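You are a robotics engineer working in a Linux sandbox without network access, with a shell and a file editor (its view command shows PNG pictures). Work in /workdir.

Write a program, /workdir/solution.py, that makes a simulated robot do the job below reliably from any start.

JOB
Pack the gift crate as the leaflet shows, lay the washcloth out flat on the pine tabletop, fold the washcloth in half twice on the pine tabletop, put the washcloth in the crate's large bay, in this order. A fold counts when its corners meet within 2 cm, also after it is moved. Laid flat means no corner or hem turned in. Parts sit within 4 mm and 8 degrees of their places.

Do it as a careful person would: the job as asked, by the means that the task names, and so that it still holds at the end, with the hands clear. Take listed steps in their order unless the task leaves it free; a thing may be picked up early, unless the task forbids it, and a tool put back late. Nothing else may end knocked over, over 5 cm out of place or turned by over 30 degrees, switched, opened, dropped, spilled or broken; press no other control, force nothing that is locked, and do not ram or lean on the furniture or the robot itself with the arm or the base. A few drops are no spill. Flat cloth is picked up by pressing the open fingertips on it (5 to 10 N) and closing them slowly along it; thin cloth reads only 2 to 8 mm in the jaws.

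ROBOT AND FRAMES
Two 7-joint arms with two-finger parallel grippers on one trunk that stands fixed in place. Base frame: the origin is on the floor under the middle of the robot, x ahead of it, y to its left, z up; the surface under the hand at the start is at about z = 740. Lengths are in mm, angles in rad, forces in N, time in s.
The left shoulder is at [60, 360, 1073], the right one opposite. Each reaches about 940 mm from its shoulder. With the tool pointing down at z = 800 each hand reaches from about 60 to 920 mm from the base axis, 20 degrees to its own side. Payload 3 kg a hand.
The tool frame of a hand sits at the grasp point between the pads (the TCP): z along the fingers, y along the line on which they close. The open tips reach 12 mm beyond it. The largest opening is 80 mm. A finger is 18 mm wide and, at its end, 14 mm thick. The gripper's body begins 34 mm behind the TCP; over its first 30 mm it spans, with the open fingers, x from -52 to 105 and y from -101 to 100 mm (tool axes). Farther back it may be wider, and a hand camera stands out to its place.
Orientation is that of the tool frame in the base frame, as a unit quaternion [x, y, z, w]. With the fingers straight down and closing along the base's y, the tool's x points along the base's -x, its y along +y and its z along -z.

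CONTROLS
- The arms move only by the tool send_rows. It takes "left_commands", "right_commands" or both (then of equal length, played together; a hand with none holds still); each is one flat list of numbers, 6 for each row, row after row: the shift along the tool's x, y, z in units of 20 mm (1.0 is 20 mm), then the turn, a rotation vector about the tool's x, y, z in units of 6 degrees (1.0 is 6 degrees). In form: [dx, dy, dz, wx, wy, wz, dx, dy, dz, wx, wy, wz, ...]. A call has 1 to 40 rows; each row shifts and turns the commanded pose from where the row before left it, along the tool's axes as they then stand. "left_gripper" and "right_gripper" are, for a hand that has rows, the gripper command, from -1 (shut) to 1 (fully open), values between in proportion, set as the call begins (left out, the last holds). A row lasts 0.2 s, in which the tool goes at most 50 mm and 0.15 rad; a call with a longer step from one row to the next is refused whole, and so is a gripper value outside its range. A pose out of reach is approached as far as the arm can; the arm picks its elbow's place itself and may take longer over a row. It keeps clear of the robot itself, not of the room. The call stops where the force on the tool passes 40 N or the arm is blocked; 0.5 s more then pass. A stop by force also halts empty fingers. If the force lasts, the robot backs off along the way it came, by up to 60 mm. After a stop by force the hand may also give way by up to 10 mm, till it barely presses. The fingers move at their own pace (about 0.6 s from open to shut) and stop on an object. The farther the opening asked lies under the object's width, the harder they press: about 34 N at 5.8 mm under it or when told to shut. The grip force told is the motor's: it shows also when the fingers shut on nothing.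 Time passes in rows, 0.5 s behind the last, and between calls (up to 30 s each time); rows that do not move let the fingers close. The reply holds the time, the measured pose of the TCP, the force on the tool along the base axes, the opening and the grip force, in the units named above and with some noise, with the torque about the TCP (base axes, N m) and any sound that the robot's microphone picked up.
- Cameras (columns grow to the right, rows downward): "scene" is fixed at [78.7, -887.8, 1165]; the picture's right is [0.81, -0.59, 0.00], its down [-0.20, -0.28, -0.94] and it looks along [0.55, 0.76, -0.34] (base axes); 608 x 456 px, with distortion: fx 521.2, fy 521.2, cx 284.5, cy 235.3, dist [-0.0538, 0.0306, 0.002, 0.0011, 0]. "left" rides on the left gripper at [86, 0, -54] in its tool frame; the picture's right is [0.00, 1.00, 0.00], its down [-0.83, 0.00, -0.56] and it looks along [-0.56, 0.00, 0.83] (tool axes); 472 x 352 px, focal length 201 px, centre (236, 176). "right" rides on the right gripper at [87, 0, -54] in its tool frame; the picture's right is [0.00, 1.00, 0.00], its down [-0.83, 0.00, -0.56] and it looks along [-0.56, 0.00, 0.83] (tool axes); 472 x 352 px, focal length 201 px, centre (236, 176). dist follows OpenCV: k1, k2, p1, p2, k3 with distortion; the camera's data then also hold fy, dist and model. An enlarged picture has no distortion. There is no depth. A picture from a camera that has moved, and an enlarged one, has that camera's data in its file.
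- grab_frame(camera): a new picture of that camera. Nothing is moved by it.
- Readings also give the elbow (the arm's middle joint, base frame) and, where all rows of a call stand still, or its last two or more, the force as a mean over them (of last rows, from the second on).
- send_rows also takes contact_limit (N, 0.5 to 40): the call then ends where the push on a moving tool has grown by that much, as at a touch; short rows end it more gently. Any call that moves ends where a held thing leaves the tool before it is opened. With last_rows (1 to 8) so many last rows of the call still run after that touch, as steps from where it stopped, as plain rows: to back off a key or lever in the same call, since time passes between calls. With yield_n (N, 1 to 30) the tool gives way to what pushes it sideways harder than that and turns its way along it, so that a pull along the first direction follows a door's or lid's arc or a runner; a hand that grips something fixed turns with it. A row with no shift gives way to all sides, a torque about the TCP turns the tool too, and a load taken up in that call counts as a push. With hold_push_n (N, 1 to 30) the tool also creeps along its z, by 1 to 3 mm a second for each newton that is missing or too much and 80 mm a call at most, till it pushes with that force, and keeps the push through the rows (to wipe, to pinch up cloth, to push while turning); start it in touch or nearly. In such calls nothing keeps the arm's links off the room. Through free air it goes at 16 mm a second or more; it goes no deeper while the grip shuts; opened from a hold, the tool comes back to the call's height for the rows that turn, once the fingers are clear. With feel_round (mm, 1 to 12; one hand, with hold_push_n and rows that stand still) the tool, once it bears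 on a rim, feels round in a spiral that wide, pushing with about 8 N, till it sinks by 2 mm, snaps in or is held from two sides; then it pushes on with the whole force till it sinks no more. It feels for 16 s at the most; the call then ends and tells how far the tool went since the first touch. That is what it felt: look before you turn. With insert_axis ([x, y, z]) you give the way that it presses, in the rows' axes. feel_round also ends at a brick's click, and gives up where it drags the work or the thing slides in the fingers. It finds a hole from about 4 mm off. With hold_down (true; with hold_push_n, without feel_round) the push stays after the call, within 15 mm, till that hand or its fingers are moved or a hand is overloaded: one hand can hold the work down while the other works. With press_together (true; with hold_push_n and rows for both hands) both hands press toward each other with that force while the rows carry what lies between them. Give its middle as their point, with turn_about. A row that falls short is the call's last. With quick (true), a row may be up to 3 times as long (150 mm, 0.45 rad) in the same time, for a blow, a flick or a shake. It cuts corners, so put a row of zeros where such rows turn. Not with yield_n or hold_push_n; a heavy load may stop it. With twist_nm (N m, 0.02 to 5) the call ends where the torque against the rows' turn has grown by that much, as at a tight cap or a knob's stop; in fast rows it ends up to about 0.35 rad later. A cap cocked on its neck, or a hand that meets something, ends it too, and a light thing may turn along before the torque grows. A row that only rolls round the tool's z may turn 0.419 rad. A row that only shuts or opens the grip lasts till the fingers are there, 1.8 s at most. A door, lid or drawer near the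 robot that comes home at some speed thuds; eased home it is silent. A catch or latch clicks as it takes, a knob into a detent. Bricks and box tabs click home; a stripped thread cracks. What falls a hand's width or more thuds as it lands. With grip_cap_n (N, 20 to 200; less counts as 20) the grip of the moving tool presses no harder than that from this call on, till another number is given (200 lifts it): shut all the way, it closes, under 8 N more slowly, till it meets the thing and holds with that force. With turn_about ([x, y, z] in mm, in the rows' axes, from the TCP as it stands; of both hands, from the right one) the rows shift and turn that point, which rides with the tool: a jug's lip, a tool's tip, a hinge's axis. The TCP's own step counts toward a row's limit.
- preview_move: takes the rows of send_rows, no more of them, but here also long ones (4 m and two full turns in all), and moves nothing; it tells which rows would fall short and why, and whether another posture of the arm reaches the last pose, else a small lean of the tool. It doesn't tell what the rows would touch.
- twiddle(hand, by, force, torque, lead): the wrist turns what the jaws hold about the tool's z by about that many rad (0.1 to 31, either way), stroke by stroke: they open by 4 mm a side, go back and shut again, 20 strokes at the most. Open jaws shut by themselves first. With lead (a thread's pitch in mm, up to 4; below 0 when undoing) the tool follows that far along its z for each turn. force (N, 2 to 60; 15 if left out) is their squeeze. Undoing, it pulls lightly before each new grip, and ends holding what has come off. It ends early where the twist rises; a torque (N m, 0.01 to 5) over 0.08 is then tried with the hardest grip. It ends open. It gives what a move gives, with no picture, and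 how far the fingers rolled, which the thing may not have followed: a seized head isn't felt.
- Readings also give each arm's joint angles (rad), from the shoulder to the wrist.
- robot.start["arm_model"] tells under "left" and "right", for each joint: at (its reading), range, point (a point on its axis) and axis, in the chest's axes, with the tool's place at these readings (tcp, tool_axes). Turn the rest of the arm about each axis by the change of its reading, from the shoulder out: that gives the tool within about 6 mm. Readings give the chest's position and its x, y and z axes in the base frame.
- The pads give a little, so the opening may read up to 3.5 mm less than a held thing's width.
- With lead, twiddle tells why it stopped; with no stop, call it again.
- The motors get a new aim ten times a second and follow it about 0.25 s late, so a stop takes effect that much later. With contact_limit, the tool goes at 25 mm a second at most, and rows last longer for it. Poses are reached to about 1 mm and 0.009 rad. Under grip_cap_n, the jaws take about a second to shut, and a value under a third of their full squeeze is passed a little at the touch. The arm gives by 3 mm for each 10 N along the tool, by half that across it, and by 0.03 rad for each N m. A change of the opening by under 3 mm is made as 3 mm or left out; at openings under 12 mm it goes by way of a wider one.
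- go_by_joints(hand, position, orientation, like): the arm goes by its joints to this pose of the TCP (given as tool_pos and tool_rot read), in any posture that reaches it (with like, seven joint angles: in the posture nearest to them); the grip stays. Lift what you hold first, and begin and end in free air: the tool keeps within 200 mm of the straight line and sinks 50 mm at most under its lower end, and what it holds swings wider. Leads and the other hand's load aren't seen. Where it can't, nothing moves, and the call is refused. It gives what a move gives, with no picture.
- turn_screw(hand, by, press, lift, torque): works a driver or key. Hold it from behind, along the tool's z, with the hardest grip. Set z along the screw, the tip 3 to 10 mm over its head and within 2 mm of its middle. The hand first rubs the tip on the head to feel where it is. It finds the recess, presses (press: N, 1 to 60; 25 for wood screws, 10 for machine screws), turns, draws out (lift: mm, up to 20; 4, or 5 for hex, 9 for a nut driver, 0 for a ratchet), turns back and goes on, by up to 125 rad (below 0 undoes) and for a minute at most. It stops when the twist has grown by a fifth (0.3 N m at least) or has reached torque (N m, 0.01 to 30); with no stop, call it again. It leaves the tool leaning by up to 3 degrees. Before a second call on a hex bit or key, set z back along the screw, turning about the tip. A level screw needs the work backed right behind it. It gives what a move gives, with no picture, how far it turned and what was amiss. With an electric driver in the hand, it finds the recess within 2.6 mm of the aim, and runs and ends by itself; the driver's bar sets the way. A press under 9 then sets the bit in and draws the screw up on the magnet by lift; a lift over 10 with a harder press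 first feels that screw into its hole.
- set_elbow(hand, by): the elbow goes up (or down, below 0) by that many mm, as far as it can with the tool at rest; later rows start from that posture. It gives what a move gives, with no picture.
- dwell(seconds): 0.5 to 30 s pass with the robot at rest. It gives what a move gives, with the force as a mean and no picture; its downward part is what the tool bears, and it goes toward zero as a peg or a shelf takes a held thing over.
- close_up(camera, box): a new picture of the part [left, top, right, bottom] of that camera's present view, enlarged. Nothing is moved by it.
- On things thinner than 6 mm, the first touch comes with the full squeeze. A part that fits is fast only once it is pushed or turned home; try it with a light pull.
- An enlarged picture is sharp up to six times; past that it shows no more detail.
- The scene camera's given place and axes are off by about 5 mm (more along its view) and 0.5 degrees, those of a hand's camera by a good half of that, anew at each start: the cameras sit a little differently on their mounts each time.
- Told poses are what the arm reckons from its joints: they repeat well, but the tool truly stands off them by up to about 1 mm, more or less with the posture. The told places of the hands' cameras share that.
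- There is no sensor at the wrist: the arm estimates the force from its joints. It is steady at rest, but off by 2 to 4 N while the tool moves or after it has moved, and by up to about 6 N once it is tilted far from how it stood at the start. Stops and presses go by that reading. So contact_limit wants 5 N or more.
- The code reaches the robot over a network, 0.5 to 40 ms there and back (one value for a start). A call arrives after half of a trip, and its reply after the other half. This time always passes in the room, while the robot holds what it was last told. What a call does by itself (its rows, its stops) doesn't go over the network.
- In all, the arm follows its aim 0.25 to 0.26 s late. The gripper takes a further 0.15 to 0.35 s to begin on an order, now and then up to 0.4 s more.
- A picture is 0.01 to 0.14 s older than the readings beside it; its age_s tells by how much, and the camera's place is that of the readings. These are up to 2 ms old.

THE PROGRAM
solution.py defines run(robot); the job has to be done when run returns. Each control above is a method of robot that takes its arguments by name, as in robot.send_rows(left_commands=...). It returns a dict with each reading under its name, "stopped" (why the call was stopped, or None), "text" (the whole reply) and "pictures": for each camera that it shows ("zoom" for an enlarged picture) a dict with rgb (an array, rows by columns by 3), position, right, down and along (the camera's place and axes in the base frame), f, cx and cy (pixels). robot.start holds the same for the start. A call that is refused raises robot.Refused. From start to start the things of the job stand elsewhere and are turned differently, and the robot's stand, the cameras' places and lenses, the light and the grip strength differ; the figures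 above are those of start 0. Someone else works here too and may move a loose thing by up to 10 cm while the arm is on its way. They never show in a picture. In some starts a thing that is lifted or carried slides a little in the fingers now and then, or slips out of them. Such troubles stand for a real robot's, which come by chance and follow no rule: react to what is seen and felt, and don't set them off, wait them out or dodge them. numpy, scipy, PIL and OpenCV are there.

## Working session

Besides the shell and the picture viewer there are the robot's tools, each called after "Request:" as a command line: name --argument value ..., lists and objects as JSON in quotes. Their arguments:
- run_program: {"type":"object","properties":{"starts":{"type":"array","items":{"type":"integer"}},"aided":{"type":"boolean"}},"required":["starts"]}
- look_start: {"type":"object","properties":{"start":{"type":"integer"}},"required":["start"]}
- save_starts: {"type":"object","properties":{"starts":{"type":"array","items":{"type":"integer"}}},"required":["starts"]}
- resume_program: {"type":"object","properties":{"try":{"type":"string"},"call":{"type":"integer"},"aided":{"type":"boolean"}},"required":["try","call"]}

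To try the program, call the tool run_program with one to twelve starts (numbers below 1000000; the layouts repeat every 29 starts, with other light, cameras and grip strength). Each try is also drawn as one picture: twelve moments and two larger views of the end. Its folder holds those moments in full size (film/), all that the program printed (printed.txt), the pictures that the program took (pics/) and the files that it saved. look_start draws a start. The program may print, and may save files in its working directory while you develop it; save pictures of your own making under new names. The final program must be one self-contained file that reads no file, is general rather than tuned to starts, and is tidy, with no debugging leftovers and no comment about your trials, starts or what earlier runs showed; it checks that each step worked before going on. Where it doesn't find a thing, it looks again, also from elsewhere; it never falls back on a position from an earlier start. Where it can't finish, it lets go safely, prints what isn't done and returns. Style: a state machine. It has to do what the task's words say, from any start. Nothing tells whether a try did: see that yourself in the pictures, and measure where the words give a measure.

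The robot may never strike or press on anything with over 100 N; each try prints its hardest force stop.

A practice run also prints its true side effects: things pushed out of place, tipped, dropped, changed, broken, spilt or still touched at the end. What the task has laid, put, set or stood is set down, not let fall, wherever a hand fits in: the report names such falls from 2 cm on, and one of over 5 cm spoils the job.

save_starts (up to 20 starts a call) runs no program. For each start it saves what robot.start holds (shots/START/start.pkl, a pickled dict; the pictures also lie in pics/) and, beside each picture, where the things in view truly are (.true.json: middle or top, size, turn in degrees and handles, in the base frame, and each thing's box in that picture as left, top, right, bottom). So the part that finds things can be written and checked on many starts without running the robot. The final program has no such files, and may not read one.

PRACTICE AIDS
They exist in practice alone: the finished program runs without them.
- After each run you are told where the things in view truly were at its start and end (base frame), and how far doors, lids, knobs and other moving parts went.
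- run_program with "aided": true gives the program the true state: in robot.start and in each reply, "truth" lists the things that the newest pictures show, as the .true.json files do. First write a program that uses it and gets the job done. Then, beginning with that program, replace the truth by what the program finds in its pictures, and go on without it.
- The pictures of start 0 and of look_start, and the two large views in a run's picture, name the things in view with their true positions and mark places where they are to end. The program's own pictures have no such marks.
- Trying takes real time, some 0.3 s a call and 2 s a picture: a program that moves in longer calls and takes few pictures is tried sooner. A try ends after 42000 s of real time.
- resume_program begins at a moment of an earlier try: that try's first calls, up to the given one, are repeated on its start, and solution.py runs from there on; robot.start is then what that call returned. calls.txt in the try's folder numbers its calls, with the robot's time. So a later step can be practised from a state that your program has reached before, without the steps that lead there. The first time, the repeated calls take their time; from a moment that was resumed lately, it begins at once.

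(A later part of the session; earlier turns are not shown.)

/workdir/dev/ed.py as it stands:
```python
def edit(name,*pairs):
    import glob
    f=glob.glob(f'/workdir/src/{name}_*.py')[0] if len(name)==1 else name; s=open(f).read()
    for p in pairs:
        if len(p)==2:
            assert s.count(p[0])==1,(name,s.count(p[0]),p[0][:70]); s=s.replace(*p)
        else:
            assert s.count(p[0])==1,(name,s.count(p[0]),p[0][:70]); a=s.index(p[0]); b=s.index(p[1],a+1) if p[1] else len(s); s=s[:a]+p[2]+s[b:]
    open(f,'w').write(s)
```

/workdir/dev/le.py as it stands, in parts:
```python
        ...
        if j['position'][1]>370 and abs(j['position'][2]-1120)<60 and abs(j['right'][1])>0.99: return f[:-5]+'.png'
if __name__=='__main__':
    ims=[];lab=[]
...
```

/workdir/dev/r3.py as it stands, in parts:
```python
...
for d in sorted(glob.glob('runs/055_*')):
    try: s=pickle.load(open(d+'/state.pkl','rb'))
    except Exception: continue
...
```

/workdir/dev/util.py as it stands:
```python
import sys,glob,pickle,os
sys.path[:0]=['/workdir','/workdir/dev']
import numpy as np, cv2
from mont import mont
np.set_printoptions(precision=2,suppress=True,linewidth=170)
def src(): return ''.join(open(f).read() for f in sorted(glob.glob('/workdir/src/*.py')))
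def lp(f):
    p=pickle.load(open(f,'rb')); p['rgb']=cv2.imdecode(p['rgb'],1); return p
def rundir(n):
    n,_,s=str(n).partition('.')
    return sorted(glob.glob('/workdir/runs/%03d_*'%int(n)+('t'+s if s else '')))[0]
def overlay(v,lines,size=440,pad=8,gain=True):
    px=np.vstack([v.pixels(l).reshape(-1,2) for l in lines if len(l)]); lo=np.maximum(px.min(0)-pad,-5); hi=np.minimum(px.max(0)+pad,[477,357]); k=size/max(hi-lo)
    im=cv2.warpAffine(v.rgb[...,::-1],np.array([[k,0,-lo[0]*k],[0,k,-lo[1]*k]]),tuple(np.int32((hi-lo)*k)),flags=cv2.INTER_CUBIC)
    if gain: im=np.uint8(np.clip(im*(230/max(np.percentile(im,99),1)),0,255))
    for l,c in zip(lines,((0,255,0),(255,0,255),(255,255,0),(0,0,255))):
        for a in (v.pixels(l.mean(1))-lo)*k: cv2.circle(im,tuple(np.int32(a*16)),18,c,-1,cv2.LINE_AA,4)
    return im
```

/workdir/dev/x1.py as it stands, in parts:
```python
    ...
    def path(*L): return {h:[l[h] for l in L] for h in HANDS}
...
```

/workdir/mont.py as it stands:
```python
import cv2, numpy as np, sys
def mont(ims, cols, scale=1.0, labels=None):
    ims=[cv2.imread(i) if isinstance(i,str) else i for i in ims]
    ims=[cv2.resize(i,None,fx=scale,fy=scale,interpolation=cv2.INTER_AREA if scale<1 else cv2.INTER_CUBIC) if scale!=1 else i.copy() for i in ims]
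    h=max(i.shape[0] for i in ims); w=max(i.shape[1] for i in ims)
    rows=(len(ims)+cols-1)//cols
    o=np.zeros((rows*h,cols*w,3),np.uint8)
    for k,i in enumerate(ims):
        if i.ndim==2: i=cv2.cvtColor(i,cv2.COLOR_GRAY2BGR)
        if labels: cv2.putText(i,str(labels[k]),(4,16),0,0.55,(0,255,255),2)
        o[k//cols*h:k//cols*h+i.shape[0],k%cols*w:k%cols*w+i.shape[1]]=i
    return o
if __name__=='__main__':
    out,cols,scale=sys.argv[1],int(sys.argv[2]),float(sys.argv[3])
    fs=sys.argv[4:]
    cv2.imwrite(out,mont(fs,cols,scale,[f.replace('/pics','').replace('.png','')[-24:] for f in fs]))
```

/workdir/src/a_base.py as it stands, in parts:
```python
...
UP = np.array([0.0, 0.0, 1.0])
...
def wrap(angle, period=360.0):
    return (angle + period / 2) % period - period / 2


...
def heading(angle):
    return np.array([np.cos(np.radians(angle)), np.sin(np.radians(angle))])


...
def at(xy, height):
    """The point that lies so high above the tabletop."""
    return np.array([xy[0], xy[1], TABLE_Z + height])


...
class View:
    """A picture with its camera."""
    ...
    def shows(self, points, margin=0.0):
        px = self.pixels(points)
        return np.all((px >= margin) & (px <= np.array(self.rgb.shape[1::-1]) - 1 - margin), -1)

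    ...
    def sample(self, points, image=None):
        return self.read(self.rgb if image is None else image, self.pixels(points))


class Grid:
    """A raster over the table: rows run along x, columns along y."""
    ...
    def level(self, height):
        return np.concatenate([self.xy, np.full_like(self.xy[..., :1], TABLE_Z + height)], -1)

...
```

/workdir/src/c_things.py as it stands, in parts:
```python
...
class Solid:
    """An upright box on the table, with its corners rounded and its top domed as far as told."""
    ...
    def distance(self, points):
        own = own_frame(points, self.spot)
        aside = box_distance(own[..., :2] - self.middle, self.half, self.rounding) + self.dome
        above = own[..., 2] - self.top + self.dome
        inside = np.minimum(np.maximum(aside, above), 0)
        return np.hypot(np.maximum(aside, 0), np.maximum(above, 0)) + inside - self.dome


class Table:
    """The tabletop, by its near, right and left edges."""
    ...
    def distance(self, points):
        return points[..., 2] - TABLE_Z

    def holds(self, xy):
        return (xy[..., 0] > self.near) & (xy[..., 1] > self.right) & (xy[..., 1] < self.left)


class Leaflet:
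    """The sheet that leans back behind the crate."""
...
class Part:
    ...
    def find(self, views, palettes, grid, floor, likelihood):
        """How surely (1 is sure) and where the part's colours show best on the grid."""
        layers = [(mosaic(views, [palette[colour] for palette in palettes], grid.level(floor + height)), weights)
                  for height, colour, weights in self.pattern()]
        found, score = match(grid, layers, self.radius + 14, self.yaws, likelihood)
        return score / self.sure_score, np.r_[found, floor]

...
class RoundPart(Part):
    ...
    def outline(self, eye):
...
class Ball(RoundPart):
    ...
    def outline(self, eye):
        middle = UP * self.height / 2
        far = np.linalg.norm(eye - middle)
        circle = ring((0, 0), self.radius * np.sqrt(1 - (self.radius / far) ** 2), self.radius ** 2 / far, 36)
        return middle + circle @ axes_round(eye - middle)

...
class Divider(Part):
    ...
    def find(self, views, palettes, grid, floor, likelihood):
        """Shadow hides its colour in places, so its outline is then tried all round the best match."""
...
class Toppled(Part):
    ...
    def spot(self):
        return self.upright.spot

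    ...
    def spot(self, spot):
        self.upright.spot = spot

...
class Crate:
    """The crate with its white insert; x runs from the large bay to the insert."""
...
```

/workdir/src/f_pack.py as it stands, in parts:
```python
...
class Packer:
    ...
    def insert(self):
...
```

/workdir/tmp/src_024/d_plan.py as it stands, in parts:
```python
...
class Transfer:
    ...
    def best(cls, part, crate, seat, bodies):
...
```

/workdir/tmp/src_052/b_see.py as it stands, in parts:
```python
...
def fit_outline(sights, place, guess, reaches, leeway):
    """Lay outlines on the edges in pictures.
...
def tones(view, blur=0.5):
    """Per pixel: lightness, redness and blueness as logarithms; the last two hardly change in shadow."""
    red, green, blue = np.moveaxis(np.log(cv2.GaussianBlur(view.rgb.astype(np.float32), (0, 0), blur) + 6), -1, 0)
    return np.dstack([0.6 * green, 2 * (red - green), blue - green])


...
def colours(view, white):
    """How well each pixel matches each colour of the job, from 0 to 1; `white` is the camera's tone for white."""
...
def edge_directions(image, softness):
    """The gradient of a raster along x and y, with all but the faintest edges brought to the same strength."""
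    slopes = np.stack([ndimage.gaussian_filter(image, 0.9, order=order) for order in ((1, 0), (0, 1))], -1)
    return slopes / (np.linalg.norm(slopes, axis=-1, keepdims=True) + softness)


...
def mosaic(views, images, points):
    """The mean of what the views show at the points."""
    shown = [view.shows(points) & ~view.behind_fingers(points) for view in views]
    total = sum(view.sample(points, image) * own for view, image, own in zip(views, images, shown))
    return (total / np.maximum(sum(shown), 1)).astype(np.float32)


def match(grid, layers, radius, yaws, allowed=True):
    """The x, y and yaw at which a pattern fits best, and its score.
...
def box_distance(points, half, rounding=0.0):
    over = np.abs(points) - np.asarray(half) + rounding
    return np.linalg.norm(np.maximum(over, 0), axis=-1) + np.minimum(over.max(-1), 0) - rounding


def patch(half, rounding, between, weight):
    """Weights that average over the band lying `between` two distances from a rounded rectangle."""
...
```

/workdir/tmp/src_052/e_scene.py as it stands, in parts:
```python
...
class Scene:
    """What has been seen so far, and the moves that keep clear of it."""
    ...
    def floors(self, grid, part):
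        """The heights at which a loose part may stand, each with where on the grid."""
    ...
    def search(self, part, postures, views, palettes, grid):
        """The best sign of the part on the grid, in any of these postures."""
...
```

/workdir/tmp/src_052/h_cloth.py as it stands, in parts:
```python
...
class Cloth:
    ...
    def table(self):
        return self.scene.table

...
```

View /workdir/tmp/a.png

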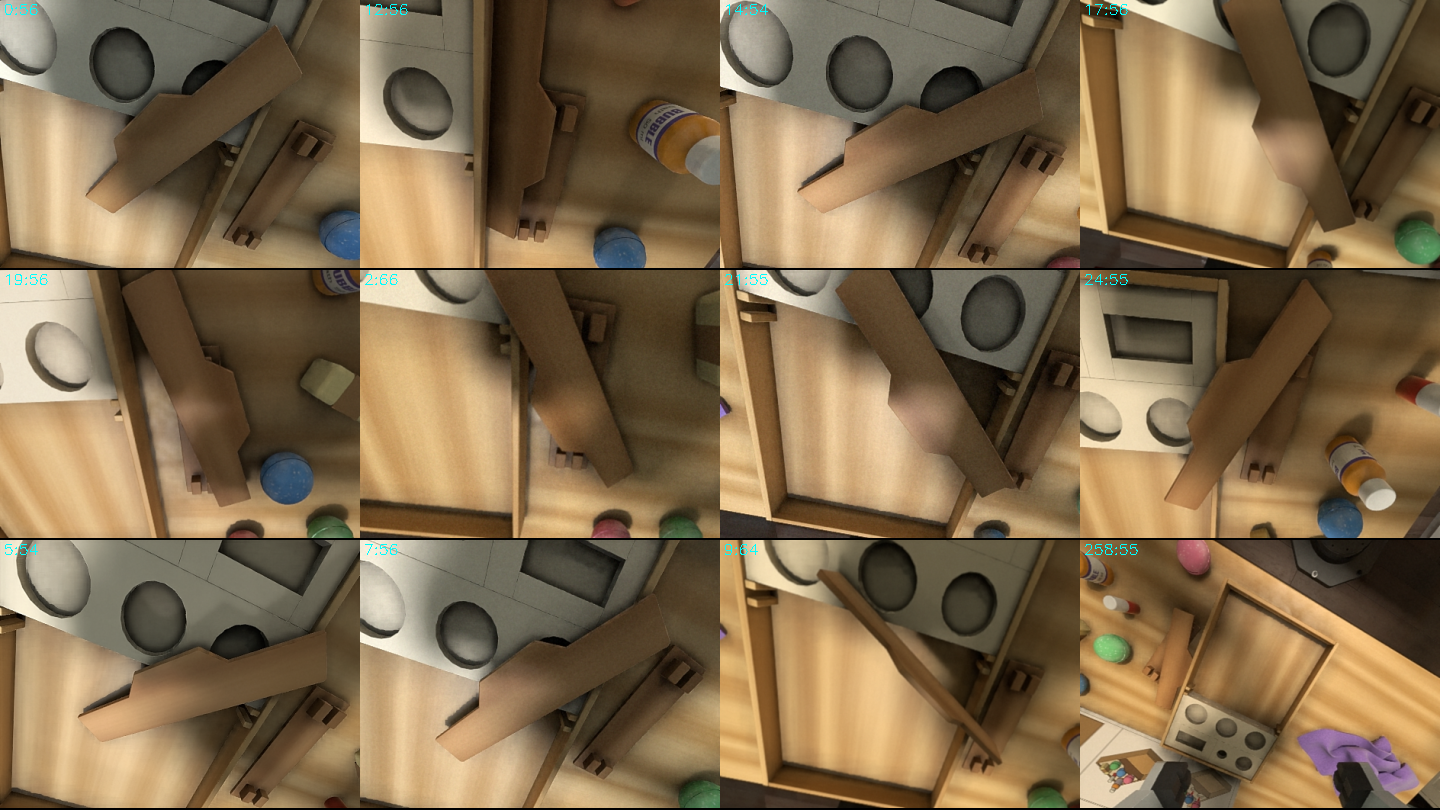

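```bash
cd /workdir
python3 - <<'E'
import sys; sys.path.insert(0,'dev')
from ed import edit
edit('c',('''def silhouette(corners, eye, rounding):''','''class FallenDivider(Part):
    """The divider on its side, mostly aslant across something. Its spot is its middle, with its roll and pitch too."""
    yaws = tuple(range(0, 360, 6))
    half, radius, height = (97.0, 35.0), 97.0, 30.0
    sure_score, sure_share = 0.4, 0.5
    MIDDLE = UP * Divider.SHOULDER / 2

    def __init__(self, divider):
        self.upright, self.name = divider, divider.name

    def frame(self, spot):
        """The divider's own frame as a turn and an origin."""
        rot = Rotation.from_euler("xyz", (spot[4] - 90, spot[5], spot[2]), degrees=True).as_matrix()
        return rot, at(spot, spot[3]) - rot @ self.MIDDLE

    def placed(self, points, spot):
        rot, origin = self.frame(spot)
        return np.asarray(points, float) @ rot.T + origin

    def pattern(self):
        return (0, "brown", patch((94, 14), 0, (-99, 0), 1.0)), (0, "brown", patch((97, 17), 0, (6, 16), -0.6))

    def solids(self, spot):
        return [Solid(spot, (0, 0), self.half, self.height)]

    def fit(self, sights, spot, reaches):
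        rot, origin = self.frame(spot)
        sights = [(view, image, self.upright.outline((view.pos - origin) @ rot)) for view, image in sights]
        return fit_outline(sights, lambda trial, _, own: self.placed(own, trial), spot, reaches, [12.0] * 6)

    def measure(self, views, spot):
        """From a rough spot, with the tab to either side and either end raised."""
        sights = [(view, tones(view)) for view in views]
        rough = [self.fit(sights, np.r_[spot[:2], spot[2] + turn, spot[3], 0, pitch], (16.0, 10.0, 6.0, 3.0))
                 for turn in (0, 180) for pitch in (-14, 0, 14)]
        return self.fit(sights, max(rough, key=lambda fit: fit[1])[0], (8.0, 4.0, 2.0))


def silhouette(corners, eye, rounding):'''))
edit('e',('''        if isinstance(part, Divider):
            return [(part.REST''','''        if isinstance(part, FallenDivider):
            return [(14.0, self.table.holds(grid.xy) & (self.leaflet.distance(points) > 0)),
                    (Crate.INSERT, box_distance(own, Crate.HALF) < 50)]
        if isinstance(part, Divider):
            return [(part.REST'''))
E
cat > dev/r4.py <<'E'
import sys; sys.path.insert(0,'dev')
from util import *
exec(src())
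import time
def load(d):
    s=pickle.load(open(d+'/state.pkl','rb')); S=Scene(None); S.crate.spot=s['crate']; S.table=Table(**s['table']); S.leaflet=Leaflet(**s['leaflet']); S.white=s['white']
    S.rest=[Solid(**r) for r in s['rest']]
    for p,q in zip(S.parts,s['spots']): p.spot=q
    V=[View(lp(f),s['mount']['right']) for f in sorted(glob.glob(d+'/c*.pkl'))[-7:]]
    return s,S,V
def one(d):
    s,S,V=load(d); t=s['truth']; D=S.parts[0]; F=FallenDivider(D); o='%s true %s %s t%d\n'%(d[-7:],np.array(t['centre'])-[0,0,740],t['yaw'],t['tilt']); best=(0,None); t0=time.process_time()
    for b,views in ((-245,V[:2]),(0,V[2:4])):
        pal=[colours(v,S.white['right']) for v in views]; m=S.crate.spot[:2]+(-20,b); grid=Grid(m-(290,200),m+(290,200),2.0)
        sg=S.search(D,[D],views,pal,grid); o+='   standing sure %.2f w %.2f\n'%(sg.sure,sg.weight)
        for fl,al in S.floors(grid,F):
            sc,sp=F.find(views,pal,grid,fl,al); f,sh=F.measure(views,sp); o+='     %.2f %s -> %s %.2f\n'%(sc,sp.round(),f.round(),sh)
            if sc*sh>best[0]: best=sc*sh,f
    f,sh=F.measure(V[4:],best[1]); c=F.placed([(0,0,26)],f)[0]
    o+='   close %s %.2f err %s cpu %.1f'%(f.round(),sh,(c-t['centre']).round(1),time.process_time()-t0)
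    return o,f
if __name__=='__main__':
    from multiprocessing import Pool
    D=[os.path.dirname(f) for f in sorted(glob.glob('runs/055_*/state.pkl'))]
    R=Pool(2).map(one,D)
    for o,_ in R: print(o if len(sys.argv)>1 else o.split('\n')[0]+o.split('\n')[-1])
    pickle.dump({d:f for d,(_,f) in zip(D,R)},open('tmp/fallen.pkl','wb'))
E
python3 dev/r4.py v
```

```text
_start0 true [ 583. -112.   34.] -31.0 t82
   standing sure 0.36 w 0.25
     1.26 [ 535. -238.  174.   14.] -> [ 530. -260.  177.    1.   77.   -6.] 0.55
     0.84 [ 525. -226.  156.   35.] -> [ 525. -220.  336.   16.   -9.    1.] 0.19
   standing sure 0.21 w 0.19
     1.69 [ 531. -229.  174.   14.] -> [ 521. -247.  177.   -8.  -45.   14.] 0.38
     1.62 [ 535. -221.  174.   35.] -> [ 525. -231.  187.   46.  -58.   25.] 0.41
   close [ 522. -238.  180.   -2.    2.   11.] 0.36 err [ -61.3 -134.4  -36.2] cpu 10.3
start12 true [ 604. -203.   14.] 0.0 t60
   standing sure 1.04 w 0.82
     1.55 [ 604. -193.  180.   14.] -> [ 626. -177.  347.   30.  -61.  -25.] 0.51
     1.56 [ 602. -203.  180.   35.] -> [ 605. -187.  370.   49.  -62.   20.] 1.00
   standing sure 0.47 w 0.47
     1.81 [ 598. -208.    6.   14.] -> [ 611. -194.   13.    3.   48.  -37.] 0.65
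     1.82 [ 592. -202.    6.   35.] -> [ 599. -189.   11.   19.   50.  -33.] 0.69
   close [ 617. -185.  556.   57.   -8.  -12.] 0.43 err [14.7 10.3 41.8] cpu 9.9
start14 true [732. -58.  33.] -45.0 t79
   standing sure 0.46 w 0.32
     1.30 [ 689. -188.  180.   14.] -> [ 675. -188.  185.   13.   34.  -17.] 0.39
     0.83 [ 665. -178.  162.   35.] -> [ 671. -183.  168.    7.   34.  -10.] 0.38
   standing sure 0.50 w 0.44
     1.66 [ 685. -181.  180.   14.] -> [ 677. -172.  363.  -24.   71.  -10.] 0.78
     1.58 [ 659. -169.  174.   35.] -> [ 655. -160.  343.   32.   -8.   19.] 0.37
   close [ 687. -163.  378.   -6.  -19.  -33.] 0.57 err [-45.6 -97.  -41. ] cpu 10.3
start17 true [650. -31.  40.] 42.0 t92
   standing sure 0.07 w 0.05
     1.33 [ 634. -136.  180.   14.] -> [ 624. -135.  180.   27.   25.  -15.] 0.34
     0.89 [580. -94.  30.  35.] -> [ 579. -104.  213.   42.   48.  -23.] 0.32
   standing sure 0.34 w 0.28
     1.59 [666. -31.  42.  14.] -> [655. -37.  42.  41.  -6.   1.] 0.79
     1.63 [656. -33.  42.  35.] -> [655. -37.  42.  41.  -6.   1.] 0.77
   close [656. -37.  42.  41.  -2.   2.] 0.89 err [-0.   0.1  0.2] cpu 9.9
start19 true [ 577. -290.   21.] 19.0 t90
   standing sure 0.36 w 0.23
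     1.24 [ 577. -276.   18.   14.] -> [ 574. -283.  198.   20.    5.    2.] 0.85
     1.19 [ 577. -280.   18.   35.] -> [ 574. -283.  198.   20.    5.    2.] 0.85
   standing sure 0.55 w 0.41
     1.52 [ 577. -269.    6.   14.] -> [ 582. -268.    7.    3.  -14.    1.] 0.37
     1.46 [ 569. -265.   12.   35.] -> [ 574. -282.  199.   21.   -1.   -0.] 0.82
   close [ 575. -282.  198.   21.   -0.   -0.] 0.83 err [ 0.4  0.  -0.1] cpu 10.1
_start2 true [ 646. -170.   28.] 34.0 t74
   standing sure 0.45 w 0.37
     1.57 [ 657. -166.   36.   14.] -> [ 651. -174.   33.   24.   21.   -9.] 0.66
     1.62 [ 655. -174.   36.   35.] -> [ 651. -174.   33.   24.   21.   -9.] 0.66
   standing sure 0.66 w 0.48
     1.43 [ 663. -157.   12.   14.] -> [ 672. -152.   15.    8.   42.   14.] 0.35
     1.36 [ 649. -165.   24.   35.] -> [ 648. -181.  209.   43.  -61.    3.] 0.69
   close [ 651. -175.   34.   25.   15.  -11.] 0.72 err [-0.1  1.4 -0.5] cpu 9.7
start21 true [703. -65.  40.] 49.0 t91
   standing sure 0.27 w 0.18
     1.33 [ 683. -177.  180.   14.] -> [ 678. -186.  186.    2.   56.  -24.] 0.45
     1.13 [ 719. -177.    6.   35.] -> [ 720. -168.    4.   49.   -1.    8.] 0.57
   standing sure 0.32 w 0.27
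     1.60 [ 681. -172.    6.   14.] -> [ 664. -167.  180.   23.   -4.   -3.] 0.38
     1.55 [ 681. -100.   60.   35.] -> [ 686. -101.  230.   33.   20.    3.] 0.46
   close [ 682. -102.  229.   40.   -5.   -0.] 0.51 err [-14.5 -42.2  -1. ] cpu 10.1
start24 true [ 739. -186.   40.] -30.0 t73
   standing sure 0.45 w 0.39
     1.70 [ 738. -229.  180.   14.] -> [ 740. -233.  176.  -19.   50.   16.] 0.44
     1.48 [ 734. -191.  150.   35.] -> [ 735. -192.  329.   36.   14.   10.] 0.74
   standing sure 0.43 w 0.39
     1.85 [ 738. -226.  174.   14.] -> [ 747. -223.  176.    2.  -22.    1.] 0.42
     1.72 [ 732. -218.  174.   35.] -> [ 742. -224.  170.   24.   11.  -12.] 0.49
   close [ 736. -192.  330.   37.   15.   11.] 0.83 err [ 1.5  0.5 -0.6] cpu 9.2
_start5 true [637.  -8.  35.] -45.0 t78
   standing sure 0.48 w 0.35
     1.42 [ 585. -137.  174.   14.] -> [ 581. -159.  179.    9.   74.  -13.] 0.54
     0.98 [ 573. -129.  162.   35.] -> [ 574. -139.  165.   43.   34.  -13.] 0.24
   standing sure 0.52 w 0.47
     1.65 [ 585. -128.  174.   14.] -> [ 583. -123.  350.   34.   -8.   18.] 0.49
     1.59 [ 587. -122.  174.   35.] -> [ 580. -116.  345.   16.  -19.    6.] 0.33
   close [ 574. -120.  537.   32.   -0.   -9.] 0.45 err [ -63.9 -120.7   -3.2] cpu 9.5
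_start7 true [654. -26.  39.] -36.0 t85
   standing sure 0.34 w 0.28
     1.47 [ 656. -142.  168.   14.] -> [ 664. -131.  179.   21.  -17.  -17.] 0.35
     1.03 [ 610. -128.  156.   35.] -> [ 624. -124.  152.   23.    1.  -10.] 0.25
   standing sure 0.36 w 0.31
     1.63 [ 658. -135.  168.   14.] -> [ 674. -137.  170.    8.  -27.    5.] 0.41
     1.52 [ 654. -127.  168.   35.] -> [ 666. -133.  349.   32.  -14.   -1.] 0.38
   close [ 663. -128.  180.   11.  -13.   17.] 0.38 err [   9.4 -110.6  -30.1] cpu 9.7
_start9 true [666. -72.  64.] 59.0 t2
   standing sure 0.27 w 0.17
     1.21 [ 637. -170.  180.   14.] -> [ 636. -155.  356.   16.   11.   -7.] 0.47
     1.12 [ 641. -178.  180.   35.] -> [ 648. -172.  362.   54.   -2.    7.] 0.54
   standing sure 0.56 w 0.46
     1.50 [ 599. -163.  180.   14.] -> [ 601. -159.  356.   34.   -6.   19.] 0.59
     1.43 [ 601. -155.  180.   35.] -> [ 598. -146.  172.   16.   21.   -9.] 0.37
   close [ 595. -154.  357.   21.   -5.   -8.] 0.41 err [-70.4 -74.  -43.8] cpu 9.6
```

```bash
cd /workdir && cat > dev/r5.py <<'E'
import sys; sys.path.insert(0,'dev')
from r4 import *
ims=[]
for n in (0,14,5,7,21,24):
    s,S,V=load('runs/055_start%d'%n); v=V[2]; c=np.array(s['truth']['centre']); g=Grid(c[:2]-(130,170),c[:2]+(130,130),1.0); P=g.level(c[2]-740)
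    _,r,b=np.moveaxis(tones(v,1.0)-S.white['right'],-1,0); rosy=v.sample(P,(r/2+0.55*b).astype(np.float32))
    rgb=v.sample(P)[...,::-1]; ims.append(np.vstack([np.uint8(np.clip(rgb*(240/np.percentile(rgb,99.5)),0,255)),cv2.cvtColor(np.uint8(np.clip((rosy+0.1)/0.25*255,0,255)),cv2.COLOR_GRAY2BGR)]))
cv2.imwrite('tmp/a.png',cv2.resize(np.hstack(ims),None,fx=.8,fy=.8))
E
python3 dev/r5.py
```

```text
(no output)
```

View /workdir/tmp/a.png

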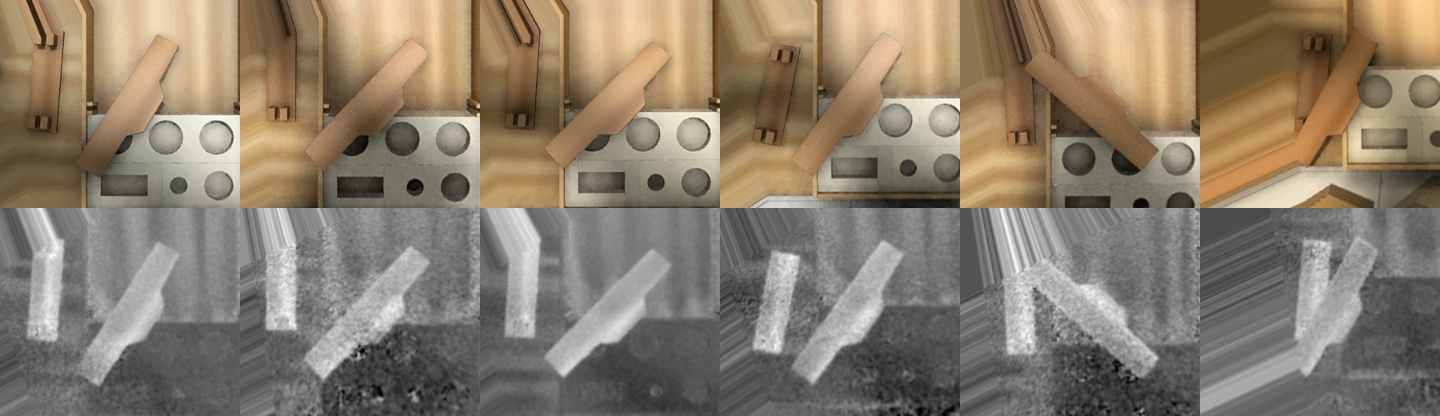

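```bash
cd /workdir && python3 - <<'E'
import sys; sys.path.insert(0,'dev')
from ed import edit
edit('c',('''        return (0, "brown", patch((94, 14), 0, (-99, 0), 1.0)), (0, "brown", patch((97, 17), 0, (6, 16), -0.6))
''','''        return ((0, "brown", patch((94, 14), 0, (-99, 0), 1.0)), (0, "brown", patch((97, 17), 0, (3, 11), -0.9)),
                (0, "brown", patch((40, 14), 0, (-99, 0), 0.2)))
'''),
('''        return fit_outline(sights, lambda trial, _, own: self.placed(own, trial), spot, reaches, [12.0] * 6)
''','''        found, share = fit_outline(sights, lambda trial, _, own: self.placed(own, trial), spot, reaches, [12.0] * 6)
        return found, share * (np.abs(found[4:]).max() < 42 and 0 < found[3] < 55)
'''),
('''spot[3], 0, pitch], (16.0, 10.0, 6.0, 3.0))
                 for turn in (0, 180) for pitch in (-14, 0, 14)]''','''spot[3], slant], (16.0, 10.0, 6.0, 3.0))
                 for turn in (0, 180) for slant in ((0, 0), (0, -14), (0, 14), (-25, 0), (25, 0))]'''))
edit('e',('''            return [(14.0, self.table.holds(grid.xy) & (self.leaflet.distance(points) > 0)),
                    (Crate.INSERT, box_distance(own, Crate.HALF) < 50)]
''','''            away = box_distance(own, Crate.HALF)        # its rest is as brown, so each zone is searched by itself
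            return [(Crate.INSERT, away < -35), (Crate.INSERT, abs(away + 5) < 30), (14.0, beside)]
'''))
E
sed -i 's/sc\*sh>best\[0\]: best=sc\*sh,f/sh>best[0]: best=sh,f/' dev/r4.py; python3 dev/r4.py v | grep -v standing | cut -c1-110
```

```text
_start0 true [ 583. -112.   34.] -31.0 t82
     0.49 [ 617. -142.  150.   35.] -> [ 618. -140.  149.   41.  -10.   13.] 0.42
     0.68 [ 631. -192.   60.   35.] -> [ 618. -201.   63.   58.   -0.   24.] 0.00
     1.49 [ 575. -242.  174.   14.] -> [ 584. -254.  356.   16.  -22.    2.] 0.35
     1.45 [ 587. -123.  150.   35.] -> [ 580. -119.  329.   32.    6.  -13.] 0.81
     1.20 [ 619. -143.  150.   35.] -> [ 628. -150.  149.   36.  -37.   -6.] 0.36
     2.03 [ 537. -231.  174.   14.] -> [ 527. -231.  352.   12.   34.   13.] 0.47
   close [ 580. -119.  329.   32.    7.  -13.] 0.86 err [ 0.8  0.6 -0.6] cpu 15.1
start12 true [ 604. -203.   14.] 0.0 t60
     0.25 [ 428. -141.   12.   35.] -> [ 427. -169.  189.   16.   61.  -18.] 0.00
     1.54 [ 600. -199.  180.   35.] -> [ 603. -200.  180.   10.   30.    1.] 0.86
     1.44 [ 604. -191.  180.   14.] -> [ 603. -200.  180.   10.   30.    1.] 0.86
     0.45 [ 450. -114.    6.   35.] -> [ 455. -119.  189.   39.   29.   -0.] 0.11
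     1.90 [ 592. -200.    6.   35.] -> [ 589. -194.  195.   37.   31.   19.] 0.36
     1.88 [ 600. -206.  180.   14.] -> [ 604. -196.  180.    9.   29.    0.] 0.67
   close [ 603. -199.  180.    6.   30.   -0.] 0.73 err [-1.2 -3.1 -3.6] cpu 15.1
start14 true [732. -58.  33.] -45.0 t79
     0.52 [749. -94. 330.  35.] -> [756. -96. 494.  31.  17.  13.] 0.48
     0.83 [ 641. -136.  174.   35.] -> [ 641. -120.  174.   16.   35.   -1.] 0.42
     1.50 [ 689. -188.  180.   14.] -> [ 691. -203.  359.   36.  -30.   -2.] 0.41
     1.44 [733. -71. 138.  35.] -> [728. -66. 315.  30.  15. -12.] 0.82
     1.38 [771. -99. 126.  35.] -> [763. -94. 317.  58. -30.  28.] 0.00
     1.98 [ 689. -181.  180.   14.] -> [ 688. -174.  182.   25.  -30.    5.] 0.41
   close [728. -65. 315.  30.  10. -11.] 0.79 err [ 1.6 -0.9 -1.1] cpu 15.9
start17 true [650. -31.  40.] 42.0 t92
     0.81 [656. -44.  36.  35.] -> [655. -38.  41.  43.  -8.   1.] 0.83
     1.09 [608. -78.  36.  35.] -> [599. -64. 193.  43. -27.  -4.] 0.35
     1.55 [ 636. -136.  180.   14.] -> [ 622. -137.  363.   15.   13.    9.] 0.40
     1.72 [658. -35.  42.  35.] -> [655. -37.  42.  41.  -6.   1.] 0.77
     1.60 [644. -49.  42.  35.] -> [655. -37.  42.  41.  -6.   1.] 0.78
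     1.91 [ 670. -131.  180.   14.] -> [ 663. -106.  370.   45.  -21.   18.] 0.25
   close [656. -37.  42.  41.  -2.   2.] 0.89 err [-0.   0.1  0.2] cpu 15.4
start19 true [ 577. -290.   21.] 19.0 t90
     0.44 [ 427. -188.    6.   35.] -> [ 434. -216.  181.    8.   63.   -3.] 0.00
     1.01 [ 639. -254.   42.   35.] -> [ 646. -242.  225.   23.   15.   -1.] 0.30
     1.35 [ 625. -270.   36.   14.] -> [ 630. -255.   24.   45.  -22.   26.] 0.22
     0.38 [ 427. -171.    6.   35.] -> [ 432. -177.  186.   53.    3.   20.] 0.23
     1.30 [ 579. -255.    6.   35.] -> [ 577. -260.   13.   33.  -20.  -17.] 0.36
     1.64 [ 577. -269.    6.   14.] -> [ 582. -268.    7.    3.  -14.    1.] 0.37
   close [ 575. -282.  198.   21.   -0.   -0.] 0.83 err [ 0.4  0.  -0.1] cpu 15.2
_start2 true [ 646. -170.   28.] 34.0 t74
     0.42 [727. -92.  72.  35.] -> [733. -98.  77.  34. -18.  15.] 0.31
     1.62 [ 667. -152.   24.   35.] -> [ 679. -161.    3.   35.   -8.    6.] 0.46
     1.68 [ 663. -146.   24.   14.] -> [ 677. -152.   11.   13.    0.   23.] 0.49
     0.47 [729. -93.  66.  35.] -> [730. -82.  59.  17.  35.  -0.] 0.29
     1.52 [ 661. -149.   12.   35.] -> [ 668. -146.   20.   23.   46.    1.] 0.00
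     1.61 [ 665. -155.   12.   14.] -> [ 672. -150.   10.   -3.   43.  -10.] 0.00
   close [ 671. -145.   -3.    2.   53.    3.] 0.00 err [ 26.1  29.7 -19.4] cpu 15.8
start21 true [703. -65.  40.] 49.0 t91
     0.67 [699. -93.  36.  35.] -> [709. -70.  49.  41.  -5.   1.] 0.85
     1.01 [ 653. -123.   18.   35.] -> [ 658. -123.  197.   31.   23.  -20.] 0.46
     1.46 [ 685. -179.    6.   14.] -> [ 664. -184.    0.    5.  -21.  -10.] 0.40
     1.53 [709. -70.  48.  35.] -> [709. -70.  48.  41.  -4.   4.] 0.80
     1.59 [ 675. -102.   60.   35.] -> [ 683. -108.  233.   18.   11.   20.] 0.32
     1.88 [ 687. -170.    6.   14.] -> [ 688. -163.  187.   19.  -30.   11.] 0.39
   close [709. -70.  48.  40.  -1.   1.] 0.89 err [-0.4  0.2 -0.6] cpu 15.2
start24 true [ 739. -186.   40.] -30.0 t73
     0.68 [ 660. -145.  144.   35.] -> [ 653. -137.  145.   33.    2.   -1.] 0.28
     1.61 [ 734. -193.  150.   35.] -> [ 735. -192.  329.   36.   14.   10.] 0.74
     1.89 [ 736. -231.  180.   14.] -> [ 736. -239.  336.   36.  -39.    6.] 0.43
     0.72 [ 670. -138.   84.   35.] -> [ 672. -135.  256.   15.   -2.  -25.] 0.29
     1.50 [ 738. -184.  156.   35.] -> [ 736. -192.  329.   33.   17.    8.] 0.67
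     2.12 [ 738. -228.  174.   14.] -> [ 742. -224.  170.   24.   11.  -12.] 0.51
   close [ 736. -192.  330.   37.   15.   11.] 0.83 err [ 1.5  0.5 -0.6] cpu 14.9
_start5 true [637.  -8.  35.] -45.0 t78
     0.76 [665. -43. 162.  35.] -> [689. -40. 171.  -4.  30.   6.] 0.00
     0.87 [675. -51. 156.  35.] -> [682. -42. 156.  28.  18.  -3.] 0.31
     1.64 [ 585. -137.  174.   14.] -> [ 580. -132.  167.   23.   21.  -12.] 0.32
     1.49 [639. -20. 138.  35.] -> [634. -15. 315.  31.  15. -11.] 0.78
     1.26 [675. -46. 126.  35.] -> [669. -57. 297.  42. -14.   1.] 0.21
     1.98 [ 587. -130.  174.   14.] -> [ 583. -123.  350.   34.   -8.   18.] 0.49
   close [633. -14. 315.  32.  11. -12.] 0.76 err [ 2.1  0.1 -1.6] cpu 15.3
_start7 true [654. -26.  39.] -36.0 t85
     0.82 [658. -42. 156.  35.] -> [650. -35. 325.  39.   3.  -6.] 0.77
     0.98 [692. -58. 156.  35.] -> [687. -61. 145.  48. -23.   6.] 0.47
     1.82 [ 656. -144.  168.   14.] -> [ 659. -131.  167.   19.   -4.   33.] 0.31
     1.43 [678. -41. 138.  35.] -> [673. -51. 324.  41.   3.  -7.] 0.37
     1.43 [684. -45. 138.  35.] -> [689. -44. 315.  35. -42.  -2.] 0.00
     1.98 [ 638. -133.  168.   14.] -> [ 626. -138.  345.    2.   29.   11.] 0.43
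   close [650. -34. 325.  37.   4.  -7.] 0.90 err [ 1.1 -0.9 -1.3] cpu 15.3
_start9 true [666. -72.  64.] 59.0 t2
     0.41 [633. -94.  78.  35.] -> [ 623. -108.  240.   46.   24.   25.] 0.38
     0.75 [ 605. -146.   48.   35.] -> [ 593. -153.  227.   22.    6.   24.] 0.24
     1.44 [ 639. -170.  180.   14.] -> [ 643. -175.  360.   29.    4.  -24.] 0.33
     1.34 [667. -93.  60.  35.] -> [687. -88.  65.  11.  -4. -14.] 0.37
     1.71 [ 595. -153.  174.   35.] -> [ 590. -147.  347.   41.   20.   15.] 0.32
     1.85 [ 599. -163.  180.   14.] -> [ 601. -159.  356.   34.   -6.   19.] 0.59
   close [ 592. -175.  541.    2.  -43.    9.] 0.00 err [ -73.1 -108.8  -67.8] cpu 15.3
```

```bash
cd /workdir && python3 - <<'E'
import sys; sys.path.insert(0,'dev')
from ed import edit
edit('c',('''class FallenDivider(Part):''','def silhouette(corners','''class FallenDivider:
    """The divider on its side, mostly aslant across something. Its spot is its middle, with its roll and pitch too."""
    half, height = (97.0, 35.0), 30.0
    MIDDLE = UP * Divider.SHOULDER / 2

    def __init__(self, divider):
        self.upright, self.name = divider, divider.name

    def frame(self, spot):
        """The divider's own frame as a turn and an origin."""
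        rot = Rotation.from_euler("xyz", (spot[4] - 90, spot[5], spot[2]), degrees=True).as_matrix()
        return rot, at(spot, spot[3]) - rot @ self.MIDDLE

    def placed(self, points, spot):
        rot, origin = self.frame(spot)
        return np.asarray(points, float) @ rot.T + origin

    def solids(self, spot):
        return [Solid(spot, (0, 0), self.half, self.height)]

    def long_edges(self, xy):
        """Weights that average along its foot and its top."""
        along, up = np.abs(xy[..., 0]), xy[..., 1] + self.MIDDLE[2]
        top = np.interp(along, (26, 38), (Divider.height, Divider.SHOULDER))
        weights = (np.exp(-(up / 3) ** 2) + np.exp(-((up - top) / 3) ** 2)) * (along < self.half[0])
        return weights / weights.sum()

    def guesses(self, view, palette, grid, count=4):
        """Rough spots at which the picture shows a brown strip between straight edges."""
        points = grid.level(self.height)
        brown = mosaic([view], [palette["brown"]], points)
        images = np.moveaxis(view.sample(points, tones(view, 1.0)), -1, 0)[:2]
        slopes = np.array([edge_directions(image, 0.012) for image in images]) * view.shows(points)[..., None]
        matches = []
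        for yaw in range(0, 360, 4):
            lines = np.mean(np.abs(slopes @ heading(yaw + 90)) - np.abs(slopes @ heading(yaw)), 0).astype(np.float32)
            matches.append(match(grid, [(lines, self.long_edges), (brown, patch((94, 14), 0, (-99, 0), 0.6)),
                                        (brown, patch((97, 17), 0, (3, 11), -0.3))], 110, [yaw]))
        scores = np.array([score for _, score in matches])
        peaks = np.flatnonzero(scores == ndimage.maximum_filter1d(scores, 5, mode="wrap"))
        return [np.r_[matches[k][0], self.height, 0.0, 0.0] for k in peaks[np.argsort(-scores[peaks])[:count]]]

    def fit(self, sights, spot, reaches):
        rot, origin = self.frame(spot)
        sights = [(view, image, self.upright.outline((view.pos - origin) @ rot)) for view, image in sights]
        found, share = fit_outline(sights, lambda trial, _, own: self.placed(own, trial), spot, reaches, [12.0] * 6)
        return found, share * (np.abs(found[4:]).max() < 42 and 0 < found[3] < 55)

    def measure(self, views, guesses):
        """The best fit that any of the guesses leads to, at one slant or another, and its share of the outline."""
        sights = [(view, tones(view)) for view in views]
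        slants = (0, 0, 0), (-15, 0, 0), (0, 0, -14), (0, 0, 14), (-15, -25, 0), (-15, 25, 0)
        fits = [self.fit(sights, guess + np.r_[0, 0, 0, slant], (12.0, 7.0, 3.0))
                for guess in guesses for slant in slants]
        return self.fit(sights, max(fits, key=lambda fit: fit[1])[0], (6.0, 3.5, 2.0))


'''))
edit('e',('''        if isinstance(part, FallenDivider):''','''        if isinstance(part, Divider):''',''))
E
cat > dev/r4.py <<'E'
import sys; sys.path.insert(0,'dev')
from util import *
exec(src())
import time
def load(d):
    s=pickle.load(open(d+'/state.pkl','rb')); S=Scene(None); S.crate.spot=s['crate']; S.table=Table(**s['table']); S.leaflet=Leaflet(**s['leaflet']); S.white=s['white']
    S.rest=[Solid(**r) for r in s['rest']]
    for p,q in zip(S.parts,s['spots']): p.spot=q
    V=[View(lp(f),s['mount']['right']) for f in sorted(glob.glob(d+'/c*.pkl'))[-7:]]
    return s,S,V
def one(d):
    s,S,V=load(d); t=s['truth']; F=FallenDivider(S.parts[0]); c=np.array(t['centre']); t0=time.process_time()
    views=V[:2] if c[1]<S.crate.spot[1]-100 else V[2:4]; grid=Grid(c[:2]-170,c[:2]+190,2.0)
    G=sum((F.guesses(v,colours(v,S.white['right']),grid,3) for v in views),[]); f,sh=F.measure(views,G)
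    good=''.join('+' if np.linalg.norm(g[:2]-c[:2])<30 and abs(wrap(g[2]-t['yaw'],180))<9 else '.' for g in G)
    f2,sh2=F.measure(V[4:],[f])
    return '%s t%d %s %.2f err %s | %s %.2f err %s cpu %.0f'%(d[-7:],t['tilt'],good,sh,(F.placed([(0,0,26)],f)[0]-c).round(),f2.round(),sh2,(F.placed([(0,0,26)],f2)[0]-c).round(1),time.process_time()-t0),f2
if __name__=='__main__':
    from multiprocessing import Pool
    D=[os.path.dirname(f) for f in sorted(glob.glob('runs/055_*/state.pkl'))]
    R=Pool(2).map(one,D)
    for o,_ in R: print(o)
    pickle.dump({d:f for d,(_,f) in zip(D,R)},open('tmp/fallen.pkl','wb'))
E
python3 dev/r4.py
```

```text
_start0 t82 ++.++. 0.81 err [ 1.  0. -1.] | [ 580. -119.  329.   32.    7.  -13.] 0.86 err [ 0.8  0.6 -0.6] cpu 4
start12 t60 ++.++. 0.86 err [-1. -4.  0.] | [ 603. -199.  180.    6.   30.   -0.] 0.73 err [-1.1 -3.1 -3.6] cpu 4
start14 t79 +.+++. 0.84 err [ 1. -2. -1.] | [728. -65. 315.  30.  11. -11.] 0.78 err [ 1.6 -0.8 -1.1] cpu 4
start17 t92 ++.++. 0.80 err [-1.  1.  0.] | [656. -37.  42.  40.  -2.   2.] 0.90 err [-0.   0.1  0.1] cpu 4
start19 t90 .+.++. 0.86 err [-0. -1. -0.] | [ 575. -282.  198.   21.   -0.   -0.] 0.84 err [ 0.4  0.  -0.1] cpu 4
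_start2 t74 ++.+.+ 0.66 err [-0.  2. -1.] | [ 651. -175.   34.   25.   15.  -11.] 0.72 err [-0.1  1.4 -0.5] cpu 4
start21 t91 ++.++. 0.80 err [0. 1. 1.] | [709. -70.  48.  40.  -1.   1.] 0.89 err [-0.4  0.2 -0.6] cpu 4
start24 t73 ++.++. 0.74 err [ 1.  1. -2.] | [ 736. -192.  330.   37.   15.   11.] 0.83 err [ 1.5  0.5 -0.6] cpu 4
_start5 t78 ++.++. 0.77 err [ 3. -0. -2.] | [633. -14. 315.  32.  11. -12.] 0.76 err [ 2.1  0.1 -1.6] cpu 4
_start7 t85 ++.++. 0.79 err [ 1. -1.  0.] | [650. -34. 325.  37.   4.  -7.] 0.90 err [ 1.1 -0.9 -1.3] cpu 4
_start9 t2 ..+... 0.57 err [-71. 130. -37.] | [589.  57.  -0.  15. -35.  -0.] 0.63 err [-76.8 135.7 -54.4] cpu 4
```

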